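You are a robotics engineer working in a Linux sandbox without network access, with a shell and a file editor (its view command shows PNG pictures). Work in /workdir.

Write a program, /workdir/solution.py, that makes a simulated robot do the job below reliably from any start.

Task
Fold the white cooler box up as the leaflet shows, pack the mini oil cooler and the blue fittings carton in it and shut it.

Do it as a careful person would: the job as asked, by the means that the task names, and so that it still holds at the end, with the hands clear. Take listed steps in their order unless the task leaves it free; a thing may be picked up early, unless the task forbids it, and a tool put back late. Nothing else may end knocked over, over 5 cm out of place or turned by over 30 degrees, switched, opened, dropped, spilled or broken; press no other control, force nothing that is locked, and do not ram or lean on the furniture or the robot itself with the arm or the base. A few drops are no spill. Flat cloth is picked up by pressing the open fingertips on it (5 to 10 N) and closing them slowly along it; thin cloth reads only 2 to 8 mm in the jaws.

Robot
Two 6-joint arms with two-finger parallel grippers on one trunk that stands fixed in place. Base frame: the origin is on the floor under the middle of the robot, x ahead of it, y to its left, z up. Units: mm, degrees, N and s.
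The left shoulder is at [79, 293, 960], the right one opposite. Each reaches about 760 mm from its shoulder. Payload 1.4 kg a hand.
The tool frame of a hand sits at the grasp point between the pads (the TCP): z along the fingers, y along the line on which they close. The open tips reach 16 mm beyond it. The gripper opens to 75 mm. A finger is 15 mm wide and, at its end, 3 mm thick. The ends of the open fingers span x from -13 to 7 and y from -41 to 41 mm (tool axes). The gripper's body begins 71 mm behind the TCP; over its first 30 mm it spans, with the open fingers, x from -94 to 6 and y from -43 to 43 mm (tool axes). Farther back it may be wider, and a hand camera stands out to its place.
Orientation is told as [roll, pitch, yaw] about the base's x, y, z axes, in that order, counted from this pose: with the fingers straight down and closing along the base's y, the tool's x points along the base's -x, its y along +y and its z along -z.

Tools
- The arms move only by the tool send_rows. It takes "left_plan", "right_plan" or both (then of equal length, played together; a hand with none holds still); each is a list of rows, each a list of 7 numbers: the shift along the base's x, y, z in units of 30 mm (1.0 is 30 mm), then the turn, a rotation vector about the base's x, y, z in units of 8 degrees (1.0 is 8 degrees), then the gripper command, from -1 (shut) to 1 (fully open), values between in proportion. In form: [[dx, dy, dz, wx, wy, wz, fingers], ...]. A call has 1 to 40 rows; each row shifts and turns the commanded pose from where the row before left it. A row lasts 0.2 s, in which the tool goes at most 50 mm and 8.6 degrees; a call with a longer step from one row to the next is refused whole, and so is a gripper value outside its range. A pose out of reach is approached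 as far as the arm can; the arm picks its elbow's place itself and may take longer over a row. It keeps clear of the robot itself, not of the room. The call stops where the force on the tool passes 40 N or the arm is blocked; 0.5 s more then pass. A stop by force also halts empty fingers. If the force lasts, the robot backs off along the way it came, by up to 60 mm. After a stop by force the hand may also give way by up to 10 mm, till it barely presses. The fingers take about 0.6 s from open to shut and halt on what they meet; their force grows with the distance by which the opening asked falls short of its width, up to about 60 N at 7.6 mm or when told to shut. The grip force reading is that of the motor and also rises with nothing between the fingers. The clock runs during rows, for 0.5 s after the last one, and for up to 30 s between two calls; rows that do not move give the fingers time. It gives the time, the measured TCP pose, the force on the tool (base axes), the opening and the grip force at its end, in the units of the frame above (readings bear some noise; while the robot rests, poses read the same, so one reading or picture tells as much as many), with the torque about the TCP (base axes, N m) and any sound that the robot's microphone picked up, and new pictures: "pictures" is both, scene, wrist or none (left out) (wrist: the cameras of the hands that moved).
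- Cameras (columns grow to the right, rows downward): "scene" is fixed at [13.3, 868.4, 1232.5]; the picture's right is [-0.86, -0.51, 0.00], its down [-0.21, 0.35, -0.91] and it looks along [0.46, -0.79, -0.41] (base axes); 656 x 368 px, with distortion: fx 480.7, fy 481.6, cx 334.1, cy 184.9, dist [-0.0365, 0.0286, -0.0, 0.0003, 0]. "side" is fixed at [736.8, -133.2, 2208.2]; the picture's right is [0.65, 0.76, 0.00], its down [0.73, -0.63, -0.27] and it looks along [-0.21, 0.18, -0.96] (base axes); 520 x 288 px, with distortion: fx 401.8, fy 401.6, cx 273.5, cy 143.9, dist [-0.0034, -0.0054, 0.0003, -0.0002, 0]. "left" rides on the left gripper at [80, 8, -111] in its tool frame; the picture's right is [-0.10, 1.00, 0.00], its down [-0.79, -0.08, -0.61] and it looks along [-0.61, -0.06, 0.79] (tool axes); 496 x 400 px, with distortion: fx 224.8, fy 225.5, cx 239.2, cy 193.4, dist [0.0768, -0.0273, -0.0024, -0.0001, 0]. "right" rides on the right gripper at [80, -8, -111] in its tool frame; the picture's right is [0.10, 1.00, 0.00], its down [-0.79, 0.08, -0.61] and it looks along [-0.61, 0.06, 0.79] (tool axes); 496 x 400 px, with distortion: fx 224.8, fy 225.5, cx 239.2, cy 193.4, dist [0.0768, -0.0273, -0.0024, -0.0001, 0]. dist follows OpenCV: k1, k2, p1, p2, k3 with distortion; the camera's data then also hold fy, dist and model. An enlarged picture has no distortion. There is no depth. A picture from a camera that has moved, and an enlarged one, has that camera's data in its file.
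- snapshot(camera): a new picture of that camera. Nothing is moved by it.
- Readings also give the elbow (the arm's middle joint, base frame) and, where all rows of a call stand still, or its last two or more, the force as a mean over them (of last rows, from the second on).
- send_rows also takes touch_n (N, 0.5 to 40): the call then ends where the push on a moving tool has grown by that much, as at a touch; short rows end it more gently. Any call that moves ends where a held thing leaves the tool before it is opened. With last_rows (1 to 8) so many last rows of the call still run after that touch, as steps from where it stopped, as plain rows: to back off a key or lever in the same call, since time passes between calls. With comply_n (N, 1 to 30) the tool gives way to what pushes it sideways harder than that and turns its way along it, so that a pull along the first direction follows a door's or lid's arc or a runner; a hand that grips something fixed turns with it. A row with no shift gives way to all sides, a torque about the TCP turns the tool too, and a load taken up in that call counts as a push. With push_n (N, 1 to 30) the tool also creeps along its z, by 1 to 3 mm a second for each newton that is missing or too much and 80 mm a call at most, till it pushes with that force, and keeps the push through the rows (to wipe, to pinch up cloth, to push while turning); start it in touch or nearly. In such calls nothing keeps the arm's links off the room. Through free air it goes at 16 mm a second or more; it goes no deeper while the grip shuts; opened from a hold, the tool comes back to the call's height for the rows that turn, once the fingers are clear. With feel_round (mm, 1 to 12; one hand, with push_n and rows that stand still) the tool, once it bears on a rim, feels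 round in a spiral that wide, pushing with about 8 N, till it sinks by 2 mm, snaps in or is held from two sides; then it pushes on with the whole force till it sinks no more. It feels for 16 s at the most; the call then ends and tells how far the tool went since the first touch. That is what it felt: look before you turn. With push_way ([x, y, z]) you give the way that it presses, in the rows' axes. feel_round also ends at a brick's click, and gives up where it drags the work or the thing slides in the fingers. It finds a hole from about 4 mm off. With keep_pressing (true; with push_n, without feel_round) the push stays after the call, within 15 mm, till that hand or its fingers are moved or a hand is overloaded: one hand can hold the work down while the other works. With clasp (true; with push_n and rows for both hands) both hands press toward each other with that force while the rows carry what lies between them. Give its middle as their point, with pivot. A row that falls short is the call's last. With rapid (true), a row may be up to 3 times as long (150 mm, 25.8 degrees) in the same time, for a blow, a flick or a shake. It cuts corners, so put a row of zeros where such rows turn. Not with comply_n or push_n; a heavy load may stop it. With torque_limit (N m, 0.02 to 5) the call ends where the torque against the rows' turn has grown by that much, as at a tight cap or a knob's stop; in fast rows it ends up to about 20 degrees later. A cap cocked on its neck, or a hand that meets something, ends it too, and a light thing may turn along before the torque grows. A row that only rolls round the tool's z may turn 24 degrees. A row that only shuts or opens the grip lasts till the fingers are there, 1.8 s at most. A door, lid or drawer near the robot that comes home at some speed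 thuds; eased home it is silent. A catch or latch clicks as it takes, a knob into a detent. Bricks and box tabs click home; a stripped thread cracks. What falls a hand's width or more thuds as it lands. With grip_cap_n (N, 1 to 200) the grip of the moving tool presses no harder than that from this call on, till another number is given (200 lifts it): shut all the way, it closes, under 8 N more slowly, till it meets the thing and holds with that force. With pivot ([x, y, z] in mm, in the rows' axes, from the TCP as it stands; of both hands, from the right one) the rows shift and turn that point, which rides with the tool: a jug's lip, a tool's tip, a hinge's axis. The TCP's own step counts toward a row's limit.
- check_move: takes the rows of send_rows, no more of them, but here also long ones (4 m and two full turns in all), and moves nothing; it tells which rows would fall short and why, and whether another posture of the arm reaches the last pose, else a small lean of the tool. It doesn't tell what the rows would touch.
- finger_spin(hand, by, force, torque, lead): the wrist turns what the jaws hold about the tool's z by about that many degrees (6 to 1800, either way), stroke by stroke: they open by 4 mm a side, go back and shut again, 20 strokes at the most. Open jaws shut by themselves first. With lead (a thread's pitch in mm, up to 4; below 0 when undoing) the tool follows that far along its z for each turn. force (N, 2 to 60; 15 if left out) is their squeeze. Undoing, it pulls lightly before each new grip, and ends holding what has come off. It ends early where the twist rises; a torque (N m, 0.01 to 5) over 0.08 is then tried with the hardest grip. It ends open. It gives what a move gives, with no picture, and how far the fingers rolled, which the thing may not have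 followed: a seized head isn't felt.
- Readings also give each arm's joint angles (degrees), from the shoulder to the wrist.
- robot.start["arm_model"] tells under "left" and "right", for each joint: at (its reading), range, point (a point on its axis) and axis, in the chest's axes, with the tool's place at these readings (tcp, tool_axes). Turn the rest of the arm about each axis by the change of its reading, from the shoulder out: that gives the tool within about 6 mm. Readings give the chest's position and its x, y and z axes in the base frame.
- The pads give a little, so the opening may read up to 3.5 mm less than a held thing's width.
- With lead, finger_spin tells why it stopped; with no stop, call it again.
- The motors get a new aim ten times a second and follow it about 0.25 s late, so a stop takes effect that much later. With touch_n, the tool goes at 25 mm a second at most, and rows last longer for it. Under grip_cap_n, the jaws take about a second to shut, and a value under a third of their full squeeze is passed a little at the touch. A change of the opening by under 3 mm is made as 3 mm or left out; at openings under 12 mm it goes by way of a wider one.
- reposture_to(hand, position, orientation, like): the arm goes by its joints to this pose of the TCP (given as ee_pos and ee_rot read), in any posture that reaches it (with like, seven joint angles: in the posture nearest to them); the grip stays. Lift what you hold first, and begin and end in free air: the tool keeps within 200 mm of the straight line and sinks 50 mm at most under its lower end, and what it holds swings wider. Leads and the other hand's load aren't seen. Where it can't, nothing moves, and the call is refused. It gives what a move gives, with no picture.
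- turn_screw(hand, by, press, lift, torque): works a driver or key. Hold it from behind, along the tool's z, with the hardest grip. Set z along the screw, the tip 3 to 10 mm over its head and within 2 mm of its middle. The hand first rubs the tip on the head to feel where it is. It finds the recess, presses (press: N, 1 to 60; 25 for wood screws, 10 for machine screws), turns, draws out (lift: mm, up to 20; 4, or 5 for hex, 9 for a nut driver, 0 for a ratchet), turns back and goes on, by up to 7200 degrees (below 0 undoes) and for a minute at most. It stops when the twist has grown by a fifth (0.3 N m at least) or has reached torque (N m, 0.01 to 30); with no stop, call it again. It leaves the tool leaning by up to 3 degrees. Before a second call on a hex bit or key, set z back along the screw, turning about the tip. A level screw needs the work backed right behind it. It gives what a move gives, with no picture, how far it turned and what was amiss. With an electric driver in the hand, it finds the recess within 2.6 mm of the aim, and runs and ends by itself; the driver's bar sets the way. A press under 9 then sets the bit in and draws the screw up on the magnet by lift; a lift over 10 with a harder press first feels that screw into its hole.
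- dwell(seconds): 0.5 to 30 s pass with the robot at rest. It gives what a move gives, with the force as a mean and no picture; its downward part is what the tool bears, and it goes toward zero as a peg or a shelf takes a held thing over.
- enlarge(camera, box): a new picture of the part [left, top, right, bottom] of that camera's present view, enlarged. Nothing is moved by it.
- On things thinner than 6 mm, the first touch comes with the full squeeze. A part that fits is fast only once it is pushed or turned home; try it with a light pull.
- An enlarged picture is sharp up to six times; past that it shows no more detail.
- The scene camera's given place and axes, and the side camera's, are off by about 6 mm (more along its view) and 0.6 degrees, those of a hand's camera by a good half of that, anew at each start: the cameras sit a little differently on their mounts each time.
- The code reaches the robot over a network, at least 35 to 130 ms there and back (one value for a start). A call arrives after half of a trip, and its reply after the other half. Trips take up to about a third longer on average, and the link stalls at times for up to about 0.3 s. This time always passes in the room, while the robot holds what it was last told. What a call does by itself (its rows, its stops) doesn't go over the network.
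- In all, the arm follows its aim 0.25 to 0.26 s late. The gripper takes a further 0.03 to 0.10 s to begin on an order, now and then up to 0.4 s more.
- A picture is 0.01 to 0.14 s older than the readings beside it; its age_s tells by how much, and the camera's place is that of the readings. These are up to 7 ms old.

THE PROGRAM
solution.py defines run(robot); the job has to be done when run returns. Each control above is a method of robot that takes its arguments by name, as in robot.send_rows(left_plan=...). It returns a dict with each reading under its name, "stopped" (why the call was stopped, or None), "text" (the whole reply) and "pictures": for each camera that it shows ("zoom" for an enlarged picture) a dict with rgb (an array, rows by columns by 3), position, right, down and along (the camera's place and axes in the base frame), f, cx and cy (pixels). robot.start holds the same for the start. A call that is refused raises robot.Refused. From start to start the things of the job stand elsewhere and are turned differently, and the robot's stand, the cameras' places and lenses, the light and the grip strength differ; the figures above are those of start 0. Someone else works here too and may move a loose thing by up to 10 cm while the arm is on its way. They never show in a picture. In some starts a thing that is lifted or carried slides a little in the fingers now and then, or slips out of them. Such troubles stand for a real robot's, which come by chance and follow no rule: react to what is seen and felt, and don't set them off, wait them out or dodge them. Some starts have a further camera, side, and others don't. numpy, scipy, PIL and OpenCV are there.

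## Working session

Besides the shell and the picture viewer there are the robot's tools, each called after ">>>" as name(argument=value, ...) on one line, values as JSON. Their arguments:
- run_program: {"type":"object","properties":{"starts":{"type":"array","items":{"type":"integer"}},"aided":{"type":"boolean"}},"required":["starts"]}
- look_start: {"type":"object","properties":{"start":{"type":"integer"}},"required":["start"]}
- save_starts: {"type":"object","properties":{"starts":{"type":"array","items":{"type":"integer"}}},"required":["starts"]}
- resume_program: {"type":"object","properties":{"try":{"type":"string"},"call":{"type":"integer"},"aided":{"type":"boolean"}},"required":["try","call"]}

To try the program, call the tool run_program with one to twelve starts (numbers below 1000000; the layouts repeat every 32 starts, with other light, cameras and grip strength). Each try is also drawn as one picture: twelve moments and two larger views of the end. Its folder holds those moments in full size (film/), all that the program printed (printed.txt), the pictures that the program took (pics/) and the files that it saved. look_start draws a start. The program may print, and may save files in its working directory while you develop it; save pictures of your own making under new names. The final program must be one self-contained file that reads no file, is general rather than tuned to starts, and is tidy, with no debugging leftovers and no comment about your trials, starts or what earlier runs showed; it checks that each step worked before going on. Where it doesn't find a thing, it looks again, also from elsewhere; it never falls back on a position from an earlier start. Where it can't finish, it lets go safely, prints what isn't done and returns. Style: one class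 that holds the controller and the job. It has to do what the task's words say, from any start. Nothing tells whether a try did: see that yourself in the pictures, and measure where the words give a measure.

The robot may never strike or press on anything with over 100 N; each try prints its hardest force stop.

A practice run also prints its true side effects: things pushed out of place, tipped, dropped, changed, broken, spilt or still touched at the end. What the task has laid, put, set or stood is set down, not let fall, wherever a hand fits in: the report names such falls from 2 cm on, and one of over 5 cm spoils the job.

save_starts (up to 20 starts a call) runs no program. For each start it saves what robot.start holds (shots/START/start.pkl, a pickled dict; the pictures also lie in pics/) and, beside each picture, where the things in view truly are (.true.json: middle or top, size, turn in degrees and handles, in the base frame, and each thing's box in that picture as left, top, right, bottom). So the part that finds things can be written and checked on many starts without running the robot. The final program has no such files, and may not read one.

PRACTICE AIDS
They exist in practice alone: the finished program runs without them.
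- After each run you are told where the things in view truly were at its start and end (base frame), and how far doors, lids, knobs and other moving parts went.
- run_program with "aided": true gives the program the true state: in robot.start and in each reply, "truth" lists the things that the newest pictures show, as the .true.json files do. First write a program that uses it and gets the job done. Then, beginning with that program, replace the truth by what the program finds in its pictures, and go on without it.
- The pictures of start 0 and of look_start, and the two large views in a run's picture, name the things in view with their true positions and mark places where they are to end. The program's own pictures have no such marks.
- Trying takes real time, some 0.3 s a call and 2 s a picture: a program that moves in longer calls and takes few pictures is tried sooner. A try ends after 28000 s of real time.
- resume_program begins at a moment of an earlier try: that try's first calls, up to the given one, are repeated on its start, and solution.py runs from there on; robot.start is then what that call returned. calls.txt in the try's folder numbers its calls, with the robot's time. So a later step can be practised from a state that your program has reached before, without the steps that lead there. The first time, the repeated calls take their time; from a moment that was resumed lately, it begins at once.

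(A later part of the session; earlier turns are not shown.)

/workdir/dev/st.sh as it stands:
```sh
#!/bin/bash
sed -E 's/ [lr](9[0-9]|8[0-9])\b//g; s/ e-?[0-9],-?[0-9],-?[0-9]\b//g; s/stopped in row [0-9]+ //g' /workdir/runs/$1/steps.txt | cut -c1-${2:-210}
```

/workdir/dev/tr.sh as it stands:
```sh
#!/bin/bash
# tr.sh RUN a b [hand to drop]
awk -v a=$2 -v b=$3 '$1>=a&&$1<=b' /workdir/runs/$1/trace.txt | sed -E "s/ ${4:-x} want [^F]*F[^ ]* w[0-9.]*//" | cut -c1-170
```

```bash
cd /workdir && dev/st.sh 071_start10; dev/tr.sh 071_start10 222 310 | grep -E '\| [A-Z]{2}|STOP' | sed -E 's/ want [^ ]*//g; s/ B3[^ ]*//; s/ l at [^r]* r at/ r at/' | cut -c1-140| head -40
```

```text
 >375,40,-52 >370,80,-100 nipWT:L(26,0,1,50) STOP232((left hand): the arm was blocked) TROUBLE((left hand): the arm w) B351,48,3 WT7-0 [235 t358]
 nipWT:L(26,0,1,42) l73 B351,51,3 RF83+4 WT15-1 [250 t380]
 nipWT:L(26,-7,1,42) B350,51,3 WT22-1 [262 t399]
 hoistWT:R(0,0,1,15,75) B350,51,3 RF86-1 FW38+2 [282 t432]
 roll:R(20,0,-1) l78 r79 HEARD(click, click) l74 B351,50,3 RF90+0 IW100-0 WT79+1 RS89-1 FW90+1 LS89-2 [310 t473]
 shiftmin:R(12,-1,0,24) r0! mini@583,-263,753,40,0 r0! mini@349,70,756,3,0 B351,50,3 [327 t497]
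 shiftblu:R(0,-1,0,24) r0! blue@413,-254,753,122,0 r0! r0! blue!15 blue!120 blue@325,16,756,-178,0 B351,49,3 [348 t520]
 >528,70,54 carry:L(RS,20,-15,1) l38 l56 B521,67,53 [363 t539]
 nipRW:L(0,0,-1,50) l0! B522,67,54 RW26-2 [377 t558]
 turnRW:L(0,12,-1,28) l48 B524,68,53 RW97+1 [392 t584]
 nipLW:L(0,0,1,50) l72 l79 B524,68,53 LW27-1 [405 t604]
 turnLW:L(-20,0,1,15) l0! B524,68,54 LW96-0 [419 t629]
 nipTK:L(0,0,1,34) l77 B524,68,54 TK15+1 [434 t650]
 >535,110,58 carry:L(RS,20,-15,1) l69 l63 l74 B530,102,59 RS88-7 RESCUE [449 t670]
 nipTK:L(0,0,-1,34) l63 l79 B530,102,58 TK27+1 [462 t691]
 turnTK:L(0,-12,-1,28) B535,102,60 TK47+0 [476 t709]
 >410,50,10 carry:L(LS,20,-15,1) l74 l73 B404,49,11 [488 t725]
 liftRW:L(0,0,-1,0.15) l46 l71 l63 r78 B402,50,12 BW25+1 [509 t757]
 push:L(0,30,-90,32) r77 l0! tuck:R(0,12,-1) stop:L(0,0,-1) r0! TROUBLE(something is not where it was) l0! r0! l21! r26! l0! r0! l0! r19! l0! r52! LOST B402,46,12 BW46+44 LID29+31 RESCUE [538 t796]
 push:L(0,0,-90,32) r72 l67 tuck:R(0,12,-1) stop:L(0,0,-1) r0! TROUBLE(something is not where it was) l0! r0! l23! r30! l0! r0! l0! r19! l0! r58 B403,43,12 BW49+41 LID31+29 TK52-5 RESCUE [568 t833]
 push:L(0,15,-90,32) r69 l0! tuck:R(0,12,-1) stop:L(0,0,-1) r0! r0! r74 B404,43,12 RS90+7 RB90-2 BW87+1 LID95-2 TK84+2 [613 t899]
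 DONE
232 STOPTEXT time: 355.6 | left_ee_pos: [333.2, -68.1, 764.3] | left_ee_rot: [-47.8, -0.4, 3.0] | left_wrist_force: [0.3, -0.8, -0.7] | left
232 t356 l at -26,-105,-8 F-0,1,1 w16.7 | IW-1 WT7 t0
233 t357 l at -25,-103,34 F-0,0,0 w28.6 | LS82 t0
238 t363 l at -27,-105,9 F3,-3,0 w62.6 | WT6 t0
246 t373 l at -27,-108,-5 F0,5,-14 w44.4 | RF83 IW14 WT36 t0
248 t379 l at -26,-110,39 F2,-4,0 w70.0 | IW-1 WT15 t0
258 t392 l at -28,-107,-7 F-0,5,-13 w44.0 | IW15 WT46 t0
260 t398 l at -27,-109,38 F3,-3,-0 w69.9 | IW-1 WT22 t0
277 t423 r at -1,-79,70 F2,4,-0 w2.0 | RF86 IW1 WT27 RS82 FW71 t0
279 t429 r at -0,-134,81 F-0,-0,2 w20.2 | WT24 FW38 t0
294 t450 r at 20,-116,60 F1,0,0 w37.2 | FW44 t0
295 t452 r at 20,-62,68 F-0,2,-0 w37.2 | RF89 IW2 WT29 FW87 LF89 t0
296 t453 r at 19,-51,62 F2,4,-4 w37.2 | RF96 IW7 WT42 FW91 LF96 t0
297 t454 r at 20,-51,57 F2,2,-8 w30.8 | RF98 IW9 WT50 LF98 t0
298 t456 r at 20,-50,54 F2,1,-10 w30.8 | RF99 IW13 WT56 LF99 t0
299 t457 r at 20,-49,40 F1,-1,-7 w30.6 | RF93 IW15 WT93 RS90 FW90 LS90 LF93 t0
300 t458 r at 20,-45,24 F1,-2,-3 w30.8 | RF92 IW42 WT98 LF92 t0
301 t461 r at 20,-52,20 F2,3,-2 w18.5 | RF90 IW60 FW89 LF90 t0
302 t463 r at 20,-54,21 F2,5,-2 w11.2 | RF91 IW103 WT70 RS88 FW91 LS88 LF91 t0
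303 t464 r at 20,-54,20 F3,6,-8 w11.6 | IW105 t0
304 t466 r at 20,-56,19 F2,7,-7 w11.1 | RF90 IW108 WT72 LF90 t0
305 t467 r at 20,-58,17 F3,7,-7 w13.8 | IW101 WT80 t0
307 t471 r at 17,-62,78 F0,-0,1 w31.6 | IW100 FW90 t0
```

```bash
cd /workdir; wc -l src/*.py dev/dv.py; cat src/a_geo.py
```

```text
  306 src/a_geo.py
   50 src/b_const.py
   14 src/c_head.py
  156 src/d_see.py
   97 src/e_move.py
   58 src/f_plan.py
  228 src/g_steps.py
  121 src/h_job.py
  128 dev/dv.py
 1158 total
"""Folds the flat blank into a box as its leaflet shows, packs the cooler and the carton, and shuts the lid.

Lengths are in mm, angles in degrees and forces in N. A pose is a 4 x 4 matrix. The box's own frame lies
in the middle of its base, with x towards its right side and y towards its lid.
"""
import itertools
from collections import ChainMap,Counter
from contextlib import suppress
from functools import lru_cache,partial
from operator import itemgetter
from types import SimpleNamespace

import cv2
import numpy as np
from scipy.spatial.transform import Rotation

# ---- Geometry

UP=np.array([0,0,1.])
ZERO=np.zeros(3)
def unit(v):
    v=np.asarray(v,float); return v/np.sqrt(v@v)
def norm(v): return np.linalg.norm(v,axis=-1)
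def cross(a,b): return np.array([a[1]*b[2]-a[2]*b[1],a[2]*b[0]-a[0]*b[2],a[0]*b[1]-a[1]*b[0]])
def cos_sin(angle): return np.cos(np.radians(angle)),np.sin(np.radians(angle))
def tan(angle): return np.tan(np.radians(angle))
def ramp(value,low,high): return np.clip((value-low)/(high-low),0,1)
def rot(vector): return cv2.Rodrigues(np.radians(np.asarray(vector,float)))[0]
def rotvec(R): return np.degrees(Rotation.from_matrix(R).as_rotvec())
def TF(R,p):
    T=np.eye(4); T[:3,:3]=R; T[:3,3]=p; return T
def shift(p): return TF(np.eye(3),p)
def inv(T): return TF(T[:3,:3].T,-T[:3,:3].T@T[:3,3])
def at(T,points): return np.asarray(points,float)@T[:3,:3].T+T[:3,3]
def about(point,vector):
    R=rot(vector); return TF(R,point-R@point)
def twist(x): return TF(rot(x[3:]),x[:3])
def untwist(T): return np.r_[T[:3,3],rotvec(T[:3,:3])]
def apart(A,B):
    """The distance and the angle between two poses."""
    return norm(A[:3,3]-B[:3,3]),norm(rotvec(A[:3,:3]@B[:3,:3].T))
def blend(A,B,t): return TF(rot(rotvec(B[:3,:3]@A[:3,:3].T)*t)@A[:3,:3],A[:3,3]*(1-t)+B[:3,3]*t)
def axes(z,x):
    z=unit(z); x=unit(x-z*(z@x)); return np.array([x,cross(z,x),z]).T
def distances(A,B): return np.sqrt(np.maximum((A*A).sum(1)[:,None]+(B*B).sum(1)-2*A@B.T,0))

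# ---- The robot

HANDS=('left','right')
OTHER={'left':'right','right':'left'}
SIDE={'left':1,'right':-1}
SHOULDER={h:np.array([60,SIDE[h]*300,960.]) for h in HANDS}
JOINT_AXIS=np.array([[0,0,1],[0,1,0],[0,1,0],[0,1,0],[0,0,-1],[1,0,0.]])
JOINT_POINT=np.array([[0,0,0],[20,0,0],[20,0,264],[265,0,324],[339,0,324],[339,0,324.]])
JOINT_ZERO=np.array([0,0,90,0,90,0.])
JOINT_SIGN={'left':np.array([-1,1,1,1,-1,-1.]),'right':np.ones(6)}
JOINT_LOW=np.array([-148,-88,2,-88,2,-118.])
JOINT_HIGH=np.array([173,118,175,88,178,118.])
STIFFNESS=np.array([80,80,80,10,10,10.])  # N m per radian
FRICTION=np.array([.25,.85,.55,.55,.5,.4])  # degrees by which a joint trails its command
LINK_MASS=np.array([0,1.4,1.,.45,.4,.6])
LINK_MIDDLE=np.array([[0,0,0],[20,0,130],[140,0,324],[320,0,340],[370,0,324],[410,0,324.]])
SCREW=np.array([np.block([[np.cross(np.eye(3),a),np.cross(p,a)[:,None]],[np.zeros(4)]]) for a,p in zip(JOINT_AXIS,JOINT_POINT)])
TOOL=TF([[0,0,1],[0,1,0],[-1,0,0]],(505.3,0,280))
DOWN=np.diag([-1.,1,-1])
TIP=np.array([0,0,16.])
# Spheres (x, y, z, radius) round a finger, the hand and the links.
FINGER=np.array([(0,2,5,9),(-10,5,-18,16),(-22,10,-45,23)])
PALM=np.array([(x,y*side,z,27) for x,y,z in((-15,22,-85),(-70,22,-85),(-44,40,-105)) for side in(1,-1)]+[(-44,0,-135,38),(82,0,-113,24),(35,0,-118,14)])
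ARM=np.array([(339,0,324,43),(339,0,380,40),(300,0,385,40),(265,0,324,50),(210,0,324,46),(150,0,324,41),(90,0,320,41.)])
ARM_LINK=[4,3,3,3,2,2,2]
def links(hand,q):
    a=np.radians((q-JOINT_ZERO)*JOINT_SIGN[hand])[:,None,None]; L=np.eye(4)+np.sin(a)*SCREW+(1-np.cos(a))*(SCREW@SCREW); L[0,:3,3]+=SHOULDER[hand]
    for j in range(1,6): L[j]=L[j-1]@L[j]
    return L
def on_links(L,points): return np.einsum('jab,jb->ja',L[:,:3,:3],points)+L[:,:3,3]
def joint_axes(hand,L): return np.einsum('jab,jb->aj',L[:,:3,:3],JOINT_AXIS)*JOINT_SIGN[hand]
def fk(hand,q): return links(hand,q)[5]@TOOL
def ik(hand,T):
    """The joint angles for a tool pose, or None if it is too far away."""
    R=T[:3,:3]; wrist=T[:3,3]-166.3*R[:,2]-44*R[:,0]-SHOULDER[hand]; swing=np.arctan2(wrist[1],wrist[0])
    M=rot(-UP*np.degrees(swing))@R@TOOL[:3,:3].T; yaw=np.arcsin(np.clip(-M[1,0],-1,1)); pitch=(np.arctan2(-M[2,0],M[0,0])+np.pi/2)%(2*np.pi)-np.pi/2
    M=(rot([0,np.degrees(pitch),0])@rot(-UP*np.degrees(yaw))).T@M
    out,up=np.hypot(*wrist[:2])-20-74*np.cos(pitch),wrist[2]+74*np.sin(pitch); upper,fore=264,np.hypot(245,60)
    cosine=(out**2+up**2-upper**2-fore**2)/(2*upper*fore)
    if abs(cosine)>1: return None
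    bend=np.arccos(cosine); shoulder=np.arctan2(out,up)-np.arctan2(fore*np.sin(bend),upper+fore*cosine); elbow=bend-np.arctan2(245,60)
    return np.degrees([swing,shoulder,elbow,pitch-shoulder-elbow,yaw,np.arctan2(M[2,1],M[1,1])])*JOINT_SIGN[hand]+JOINT_ZERO
def weight_torques(hand,q):
    L=links(hand,q); a=joint_axes(hand,L); outer=lambda v:np.cumsum(v[::-1],0)[::-1]
    lever=outer(on_links(L,LINK_MIDDLE)*LINK_MASS[:,None])-on_links(L,JOINT_POINT)*outer(LINK_MASS)[:,None]
    return -9.81e-3*(lever[:,1]*a[0]-lever[:,0]*a[1])
def jacobian(hand,q,point):
    L=links(hand,q); a=joint_axes(hand,L)
    return np.vstack([cross(a,(at(L[5]@TOOL,point)-on_links(L,JOINT_POINT)).T)/1000,a])
def strain(hand,q,point,force,moment=ZERO):
    """How far the soft joints' command has to lie beyond them to exert a force."""
    return np.degrees(jacobian(hand,q,point).T@np.r_[force,moment]/STIFFNESS)
def slack(q): return min((q-JOINT_LOW).min(),(JOINT_HIGH-q).min(),q[2]-18)
def spheres(hand,q,width):
    L=links(hand,q); finger=FINGER+(0,width/2,0,0); S=np.vstack([finger,finger*(1,-1,1,1),PALM]); S[:,:3]=at(L[5]@TOOL,S[:,:3])
    return np.vstack([S,np.c_[on_links(L[ARM_LINK],ARM[:,:3]),ARM[:,3]]])
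def gap(A,B): return (distances(A[:,:3],B[:,:3])-A[:,None,3]-B[:,3]).min()
def off_platform(S): return (np.hypot(np.maximum(S[:,0]-160,0),np.maximum(S[:,2]-845,0))-S[:,3]).min()
@lru_cache
def skin(width):
    """Points on the hand's outline, in the tool frame."""
    finger=np.vstack([np.linspace(a,b,7) for a,b in(((6.5,3,16),(6.5,21,-50)),((-5,3,16),(-75,10,-55)),((0,3,16),(-35,18,-55)))])+(0,width/2,0)
    body=[(x,y,z) for x in(6,-27,-60,-94) for y,z in((15,-71),(45,-71),(67,-95))]
    half=np.vstack([finger,body,[(104,8,-115),(82,20,-95),(-44,50,-160),(6,0,-160),(-94,0,-160)]]); return np.vstack([half,half*(1,-1,1)])
def clearance(T,width,points):
    """About how far the nearest of these points is from the hand."""
    x,y,z=at(inv(T),points).T; y=abs(y); depth=16-z; thick=3+.16*depth+.2*np.clip(depth-25,0,40)
    finger=np.max([-depth,depth-87,x-6.5,(-5-depth-x)*.7,width/2-y,y-width/2-thick],0); body=np.max([z+71,-200-z,x-6.5,-94-x,y-np.clip(-26-z,45,67)],0)
    camera=np.sqrt((x-np.clip(x,0,82))**2+y**2+(z+113)**2)-np.where(x>55,24,12)
    return min(finger.min(),body.min(),camera.min())
def tool_pose(reading,hand): return TF(Rotation.from_euler('xyz',reading[hand+'_ee_rot'],degrees=True).as_matrix()@DOWN,reading[hand+'_ee_pos'])
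def pose(point,R,contact=TIP):
    """The tool pose with these axes that has its contact point at a given place."""
    return TF(R,np.asarray(point,float)-R@contact)
def corner(R,way):
    """The point of the shut fingertips that lies foremost along a direction."""
    corners=np.array([(x,y,15.5) for x in(5.5,-4) for y in(2.5,-2.5)]); lead=corners@R.T@way; weight=np.exp((lead-lead.max())/.7)
    return weight@corners/weight.sum()
def leading(R,way,depth):
    """The tip, set forward to where the shut fingers meet an edge that they push along a direction, so far up."""
    corners=np.array([(x,y*(3+.16*d),-d) for d in(0,depth) for x in(6.5,-5-d) for y in(1,-1)]); way=R.T@way
    return TIP+way*(corners@way).max()
def leaning(hand,point,lean,roll=0,swing=0):
    """Tool axes for work at a point, with the fingers leaning away from the shoulder."""
    out=rot(UP*swing)@unit((point-SHOULDER[hand])*(1,1,0)); cos,sin=cos_sin(lean)
    return axes(out*sin-UP*cos,-out)@rot(UP*roll)
def raised(hand,T,height):
    """A pose above another, leaning as much more as the arm needs to get there."""
    tip=at(T,TIP)+UP*height; axis=unit(cross(tip-SHOULDER[hand],UP))
    for lean in range(0,60,3):
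        goal=pose(tip,rot(axis*lean)@T[:3,:3]); q=ik(hand,goal)
        if q is not None and q[2]>34 and q[3]>-84: return goal
    return shift(UP*height)@T
PARK={h:pose((370,SIDE[h]*320,900),DOWN) for h in HANDS}
LOOKOUTS=[{h:pose((x,SIDE[h]*y,z),axes((tan(ahead),-SIDE[h]*tan(inward),-1),(-1,0,0))@rot(UP*SIDE[h]*roll)) for h in HANDS}
          for x,y,z,ahead,inward,roll in((315,170,980,0,4,0),(330,170,980,0,-4,-70),(400,200,1030,15,6,-12),(380,290,970,4,6,50))]
class Key:
    """A wanted tool pose with an opening, and the force and moment that its contact point is to exert."""
    def __init__(s,T,force=ZERO,width=0,contact=TIP,rows=1,moment=ZERO,shut=False):
        s.T,s.width,s.rows,s.shut=T,width,rows,shut; s.force,s.contact,s.moment=np.array([force,contact,moment],float)
    def but(s,**changes): return Key(**{**vars(s),'rows':1,**changes})
    def slack(s,**changes): return s.but(force=ZERO,moment=ZERO,**changes)
    def towards(s,goal,t):
        mixed={n:getattr(s,n)*(1-t)+getattr(goal,n)*t for n in('force','width','contact','moment')}
        return Key(blend(s.T,goal.T,t),shut=goal.shut,**mixed)
def pressing(point,R,force=ZERO,**more):
    """A key that has the lowest corner of the shut fingertips at a point."""
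    contact=corner(R,-UP); return Key(pose(point,R,contact),force,0,contact,**more)
def touch_down(key): return [key.slack(T=shift(UP*14)@key.T),key.but(force=-1.5*UP,rows=4),key.but(rows=3)]
def bearable(hand,key,press):
    """The downward force, up to the one wanted, that the soft joints give within their travel."""
    q=ik(hand,key.T)
    if q is None: return 0
    give=apart(fk(hand,q+strain(hand,q,key.contact,-20*UP)),key.T)[0]/20
    return min(press,112/give,13000/norm((key.T[:3,3]-SHOULDER[hand])[:2]))
def variants(make,*arguments,**choices):
    """All ways of calling make, as (cost, call). Each choice maps its values to what they cost."""
    found=[]
    for combination in itertools.product(*(choice.items() for choice in choices.values())):
        values,costs=zip(*combination); found.append((sum(costs),partial(make,*arguments,**dict(zip(choices,values)))))
    return found
def spread(cost,*values):
    """A choice between zero and these values both ways, at a cost for each unit."""
    return {0:0,**{value*sign:value*cost for value in values for sign in(1,-1)}}
EITHER={1:0,-1:0}
def label(hand,make): return str((hand,make.func.__name__,make.args,make.keywords))
class Trouble(Exception):
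    """A step did not go as planned and is to be tried again."""
class Slipped(Trouble):
    """What the fingers held has left them."""
class NoRoom(Trouble):
    """No posture has room for a step."""
class Unfinished(Exception):
    """The job can't go on."""

# ---- The blank and the goods

TABLE=740.
# Panel: (parent, a point on the crease, the way out across it). RS is the right side, RF and RB its front and
# back ears, RW the lid's right wing (L: left), FW the front wall, WT the wall top, IW the inner wall, BW the
# back wall and TK the tuck flap.
HINGE={'RS':(None,(91.5,0),(1,0)),'LS':(None,(-91.5,0),(-1,0)),
 'RF':('RS',(115,-68.2),(0,-1)),'RB':('RS',(115,68.2),(0,1)),'LF':('LS',(-115,-68.2),(0,-1)),'LB':('LS',(-115,68.2),(0,1)),
 'FW':(None,(0,-71.6),(0,-1)),'WT':('FW',(0,-116.7),(0,-1)),'IW':('WT',(0,-123.5),(0,-1)),
 'BW':(None,(0,71.5),(0,1)),'LID':('BW',(0,116.5),(0,1)),'RW':('LID',(87.1,195),(1,0)),'LW':('LID',(-87.1,195),(-1,0)),'TK':('LID',(0,249.7),(0,1))}
PANELS=[None,*HINGE]
def mirror(outline): return [(-x,y) for x,y in outline[::-1]]
def whole(half): return half+mirror(half)
SHAPE={None:whole([(91.5,-71.6),(91.5,71.5)]),'RS':[(91.5,-68.2),(136.5,-68.2),(136.5,68.2),(91.5,68.2)],
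 'RF':[(95,-127),(124.4,-127),(134.4,-107),(134.4,-68.2),(95,-68.2)],'RB':[(95,68.2),(134.4,68.2),(134.4,101),(124.3,120.4),(95,120.4)],
 'FW':whole([(92.9,-116.7),(92.9,-71.6)]),'WT':whole([(88.4,-123.5),(88.4,-116.7)]),'IW':whole([(85.4,-166.6),(88.3,-123.5)]),
 'BW':whole([(92.9,71.5),(92.9,116.5)]),'LID':whole([(87.1,116.5),(87.1,249.7)]),'TK':whole([(81.5,249.7),(70,286)]),
 'RW':[(87.1,123.3),(94.4,124.7),(100.2,128.3),(109,137.3),(116.3,148.7),(123.8,163.5),(123.8,228.2),(87.1,243)]}
SHAPE.update({'L'+part:mirror(SHAPE['R'+part]) for part in'SFBW'})
TAB=[(35.3,-169.6),(65.5,-169.6),(68,-166.6),(33,-166.6)]
SLOT=[(31.7,-68),(69,-68),(69,-62.7),(31.7,-62.7)]
# Convex pieces as (panel, outline, whether its faces are white).
PIECES=[(n,SHAPE[n],True) for n in PANELS]+[('IW',TAB,True),('IW',mirror(TAB),True),(None,SLOT,False),(None,mirror(SLOT),False)]
MIDDLE=shift((0,55,0))
# Card springs back, so each flap is bent this far. The tuck flap is to stay sprung, which holds the lid shut.
OVERBEND={'RS':145,'LS':145,'RW':160,'LW':160,'TK':98}
SPAN={'RS':48,'LS':48,'RW':20,'LW':20,'TK':30,'WT':22}
# Places (x, y, yaw) of the box at which the arms reach what each part of the job needs.
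FOR_SIDE={'RS':[(375,40,-52),(375,110,-48),(385,220,-105),(350,0,-60)],'LS':[(360,135,-85),(375,215,-80),(370,80,-100),(428,0,-46)]}
FOR_FRONT=[(360,20,5),(355,45,2)]
FOR_WINGS=[(530,0,50),(535,25,53),(528,70,54),(535,110,58)]
FOR_LID=[(410,10,10),(410,50,10)]
COOLER,CARTON='mini oil cooler','blue fittings carton'
SIZE={COOLER:(140,48,26),CARTON:(80,34,26)}
BERTH={COOLER:shift((0,25,1.5)),CARTON:shift((-25,-28,1.5))}
def lying(x,y,yaw,z=TABLE+1.5): return TF(rot(UP*yaw),(x,y,z))
def between(box,goal,t): return blend(box@MIDDLE,goal@MIDDLE,t)@inv(MIDDLE)
def planar(T): return np.array([T[0,3],T[1,3],np.degrees(np.arctan2(T[1,0],T[0,0]))])
def chain(name): return [] if name is None else chain(HINGE[name][0])+[name]
def crease(name):
    """A point on a crease, the way out across it and its axis, in the flat blank."""
    _,point,out=HINGE[name]; out=np.r_[out,0.]; return np.r_[point,0.],out,cross(out,UP)
def flap_length(name):
    """How far a flap reaches from its crease; the wall top counts as one flap with the inner wall."""
    point,out,_=crease(name); return max((np.array(SHAPE['IW' if name=='WT' else name])-point[:2])@out[:2])
def panel(name,folds):
    """Where a panel of the flat blank goes when the creases are bent by these angles."""
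    if name is None: return np.eye(4)
    point,_,axis=crease(name); return panel(HINGE[name][0],folds)@about(point,axis*folds.get(name,0))
def borders(outline):
    """Start, end and outward normal of each of an outline's edges."""
    corners=np.pad(np.array(outline,float),((0,0),(0,1)))
    return [(a,b,unit(cross(b-a,UP))) for a,b in zip(corners,np.roll(corners,-1,0))]
def rim(outline,step): return np.vstack([np.linspace(a,b,int(norm(b-a)/step)+1,endpoint=False) for a,b,_ in borders(outline)])
def rectangle(length,width): return whole([(length/2,-width/2),(length/2,width/2)])
RIM={n:rim(SHAPE[n],9) for n in PANELS}
def cloud(folds,names=PANELS): return np.vstack([at(panel(n,folds),RIM[n]) for n in names])
def is_crease(name,a,b):
    joined=[crease(n) for n in HINGE if name in(n,HINGE[n][0])]
    return any(abs((a-point)@out)+abs((b-point)@out)<.5 for point,out,_ in joined)
def slabs():
    """The planes that bound each piece, and whether they show white."""
    planes=np.tile([0,0,1.,-99],(len(PIECES),10,1)); white=np.zeros(planes.shape[:2],bool)
    for i,(name,outline,card) in enumerate(PIECES):
        half=1.5 if card else 1.6; faces=[((0,0,1,-half),card),((0,0,-1,-half),card)]
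        faces+=[((*out,-out@a),card and is_crease(name,a,b)) for a,b,out in borders(outline)]
        planes[i,:len(faces)],white[i,:len(faces)]=zip(*faces)
    return planes,white
def cut_edges():
    """Points along the cut edges: their places, outward normals and panels."""
    found=[]
    for name,outline,_ in PIECES:
        for a,b,out in borders(outline):
            count=int((norm(b-a)-1)/5)
            if not is_crease(name,a,b): found+=[(a+(b-a)*(i+.5)/count+UP*z,out,PANELS.index(name)) for i in range(count) for z in(1.5,-1.5)]
    return map(np.array,zip(*found))
PLANES,PLANE_WHITE=slabs()
EDGE,EDGE_OUT,EDGE_PANEL=cut_edges()
PIECE_PANEL=[PANELS.index(name) for name,_,_ in PIECES]
MOVES=np.array([[hinge in chain(name) for hinge in HINGE] for name in PANELS])
def cast(frames,eye,rays):
    """How far rays go before they meet the box, and whether they meet white card there."""
    local=np.linalg.inv(frames)[PIECE_PANEL]; planes=(PLANES@local).astype('f4')
    height=planes@np.r_[eye,1].astype('f4'); slope=planes[...,:3]@rays.T.astype('f4'); reach=-height[...,None]/np.where(slope==0,1e-9,slope)
    enter=np.where(slope<0,reach,0); near=enter.max(1); near[near>np.where(slope<0,np.inf,reach).min(1)]=np.inf
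    piece,ray=near.argmin(0),np.arange(len(rays)); depth=near[piece,ray]
    return depth,PLANE_WHITE[piece,enter[piece,:,ray].argmax(1)]&np.isfinite(depth)

# ---- Pictures

def camera_pose(camera): return TF(np.c_[camera['right'],camera['down'],camera['along']],camera['position'])
def project(camera,points):
    z=np.maximum(points[...,2],1); x,y=points[...,0]/z,points[...,1]/z
    if 'dist' in camera:
        k1,k2,p1,p2,k3=map(float,camera['dist']); r2=np.minimum(x*x+y*y,2.6); scale=1+r2*(k1+r2*(k2+r2*k3))
        x,y=x*scale+2*p1*x*y+p2*(r2+2*x*x),y*scale+p1*(r2+2*y*y)+2*p2*x*y
    return np.stack([camera['cx']+camera['f']*x,camera['cy']+camera.get('fy',camera['f'])*y],-1)
def gradient(camera,points):
    """How the pixels of points in the camera's frame move with them."""
    return np.stack([project(camera,points+step)-project(camera,points-step) for step in np.eye(3)*.5],-1)
def sample(image,pixels):
    flat=pixels.reshape(-1,2).astype('f4'); padded=np.pad(flat,((0,1024-len(flat)%1024),(0,0))).reshape(-1,1024,2)
    return cv2.remap(image,padded,None,cv2.INTER_LINEAR).ravel()[:len(flat)].reshape(pixels.shape[:-1])
def fill(image,pixels,value=1): cv2.fillConvexPoly(image,cv2.convexHull(np.clip(pixels,-9999,9999).round().astype('i4')),value)
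def grown(mask,radius): return cv2.dilate(mask.astype('u1'),cv2.getStructuringElement(cv2.MORPH_ELLIPSE,(2*radius+1,)*2))>0
def hand_mask(camera,tool,width):
    """The pixels that a hand covers in its own camera, given the tool's pose in that camera."""
    mask=np.zeros(camera['rgb'].shape[:2],'u1'); knuckle=[(6.5,0,-10),(6.5,7,-10),(-30,0,-10),(-30,5,-10)]
    for side,part in itertools.product((1,-1),([(6.5,0,16),(-5,0,16),(6.5,3,16),(-5,3,16)],[(6.5,0,-62),(6.5,23,-62),(6.5,23,-48),(-94,0,-62),(-94,10,-62)])):
        fill(mask,project(camera,at(tool,(np.array(knuckle+part)+(0,width/2,0))*(1,side,1))))
    fill(mask,project(camera,at(tool,list(itertools.product((6,-94),(-60,60),(-60,-100))))))
    return mask
def colours(rgb,card):
    """How much each pixel looks like card, wood and so on, given the colour that card has in this camera."""
    rgb=cv2.GaussianBlur((rgb/card).astype('f4'),(0,0),.7)
    r,g,b=np.moveaxis(rgb+.03,2,0); warm,red=np.log(r/b),np.log(r/g); least=rgb.min(2); white=np.maximum(least-.8*(rgb.max(2)-least),0)
    return {'white':white,'card':ramp(white,.22,.42),'wood':ramp(warm,.25,.4)*ramp(red,.08,.16)*ramp(red,.8,.6)*ramp(red/np.maximum(warm,.1),.25,.33),
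            'blue':ramp(-warm,.45,.85),'red':ramp(red,.65,1.),'dark':ramp(rgb.max(2),.36,.18)*ramp(abs(warm),.6,.35),'grey':ramp(abs(warm),.42,.22)}
def find_edges(image,pixels,normals,reach):
    """The best step from light to dark along each normal: its offset, and its contrast from 0 to 1."""
    steps=np.arange(-reach-2.5,reach+2.51,.5); values=sample(image,pixels[:,None]+normals[:,None]*steps[:,None])
    contrast=(values[:,:-8]-values[:,8:])/np.maximum(values[:,:-8],.25); fall=values[:,2:-6]-values[:,6:-2]; steps=steps[4:-4]
    peak=(fall[:,1:-1]>=fall[:,:-2])&(fall[:,1:-1]>fall[:,2:]); merit=peak*np.minimum(contrast[:,1:-1],.6)*np.exp(-(steps[1:-1]/(reach+1))**2)
    i,k=np.arange(len(pixels)),merit.argmax(1)+1; a,b,c=fall[i,k-1],fall[i,k],fall[i,k+1]
    return steps[k]+.5*np.clip(.5*(a-c)/np.minimum(a-2*b+c,-1e-6),-1,1),contrast[i,k]*peak[i,k-1]
```

```bash
cd /workdir; cat src/b_const.py src/c_head.py
```

```text
# ---- What is estimated from the pictures

# Each arm has joint offsets, sag under its own weight, a tilt of its shoulder and an error in its camera's mount.
# SHAKE is the part of a camera's error that changes from picture to picture.
CAMERA={'left':slice(0,24),'right':slice(24,48),'scene':slice(48,54)}
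SHAKE,BOX,FOLDS=slice(54,60),slice(60,63),slice(63,77)
FOLD={name:FOLDS.start+i for i,name in enumerate(HINGE)}
ARM_DOUBT=[1,1.5,1.5,2.5,1.5,1.5]+[.01,.15,.25,.5,.8,.01]+[3,3,3,.5,.5,.3]+[3,3,3,.3,.3,.3]
DOUBT=np.r_[ARM_DOUBT,ARM_DOUBT,[5]*3,[.5]*3,[.3]*3,[.08]*3,[300,300,180],[.2]*len(HINGE)]
BALL=np.array([unit(v) for v in itertools.product((-1,0,1),repeat=3) if any(v)])
def reckon(hand,q,error):
    """Where a tool truly is when its joints read q."""
    return shoulder_tilt(hand,error)@fk(hand,q+error[:6]+error[6:12]*weight_torques(hand,q))
def shoulder_tilt(hand,error): return shift(SHOULDER[hand])@twist(error[12:18])@shift(-SHOULDER[hand])
def around(centre,radius,step):
    """A grid of places round a pose."""
    offsets=np.arange(-radius,radius+.1,step); return centre[:3,3]+[(x,y,0) for x in offsets for y in offsets]
def hunt(view,probes,rate,places,guess,turn,step):
    """Tries a thing's probe points at these places, turned both ways from a guess; gives the best rating and pose."""
    best=(-np.inf,guess); seen=at(inv(view.eye),places).astype('f4')[:,None]; count=int(np.ceil(np.radians(turn)*norm(probes[:,:2]).max()/step))
    for angle in np.linspace(-turn,turn,2*count+1):
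        R=guess[:3,:3]@rot(UP*angle); rating=rate(view,project(view.camera,seen+(probes@R.T@view.eye[:3,:3]).astype('f4')))
        if rating.max()>best[0]: best=(rating.max(),TF(R,places[rating.argmax()]))
    return best
def vote(view,colour,pixels):
    """From -0.5 to 0.5 by how much the pixels have that colour; 0 where they are hidden."""
    return sample(view.votes[colour],pixels)
def on_top(xs,ys,z=26): return [(x,y,z) for x in xs for y in ys]
def rate_cooler(view,pixels):
    """Dark fins in a grey frame, between red caps."""
    fins,frame,caps=np.split(pixels,[15,33],1); mean=lambda colour,part:vote(view,colour,part).mean(1)
    return mean('dark',fins)-mean('dark',frame)+.4*mean('grey',frame)+.2*mean('red',caps)-.1
def rate_carton(view,pixels):
    """Blue inside its outline and none beside it."""
    inside,high,low=np.split(vote(view,'blue',pixels),3,1); return inside.mean(1)-np.minimum(high,low).mean(1)
def ring(length,width,z): return on_top((-27,-9,9,27),(-width,width),z)+on_top((-length,length),(-9,0,9),z)
LOOKS={COOLER:('dark',rate_cooler,np.array(on_top((-41,-20,0,20,41),(-13.5,0,13.5))+on_top((-25,25),(-21,-6.7,6.7,21))+on_top((-48,48),(-13.5,-4,0,4,13.5))+on_top((-66,66),(0,),17))),
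       CARTON:('blue',rate_carton,np.array(ring(38,15,26)+ring(42,19,26)+ring(42,19,0)))}
CELL=5
CHART=np.stack(np.meshgrid(np.arange(140,860.,CELL),np.arange(-480,640.,CELL),[TABLE],indexing='ij'),-1)[:,:,0]
def footprint(*parts):
    """The cells of the chart that the hulls of these sets of points cover."""
    mask=np.zeros(CHART.shape[:2],'u1')
    for points in parts: fill(mask,((points-CHART[0,0])/CELL)[:,1::-1])
    return mask>0
def box_footprint(box,folds): return footprint(*(at(box,cloud(folds,[n])) for n in PANELS))
def outline_of(name,T):
    """Points round and along the top of one of the goods."""
    length,width,height=SIZE[name]; return at(T,np.vstack([rim(rectangle(length,w),9) for w in(width,width/3)])+UP*height)
class Job:
    """The controller and the job."""
    def __init__(s,robot):
        s.robot=robot; s.last=dict(robot.start); s.clicks=0; s.tried=Counter()
        s.mounts={h:inv(tool_pose(s.last,h))@camera_pose(robot.start['pictures'][h]) for h in HANDS}
        s.card={}; s.goods={}; s.missing=set(); s.furniture=np.zeros((0,3))
        state=np.zeros(len(DOUBT)); state[BOX]=(450,50,0); s.covariance=np.diag(DOUBT**2); s.believe(state)
        s.commanded,s.key,s.pins={},{},{}; s.lag={h:np.zeros(6) for h in HANDS}; s.trail=dict.fromkeys(HANDS,FRICTION); s.load=None; s.anchor(*HANDS)
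    def call(s,name,**arguments):
        reply=getattr(s.robot,name)(**arguments); s.last.update(reply); s.clicks+=str(reply.get('heard')).count('click')
        return reply
    def width(s,hand): return s.last[hand+'_width']
    def on_box(s,*point): return at(s.box,point)
    def box_way(s,*vector): return s.box[:3,:3]@vector
```

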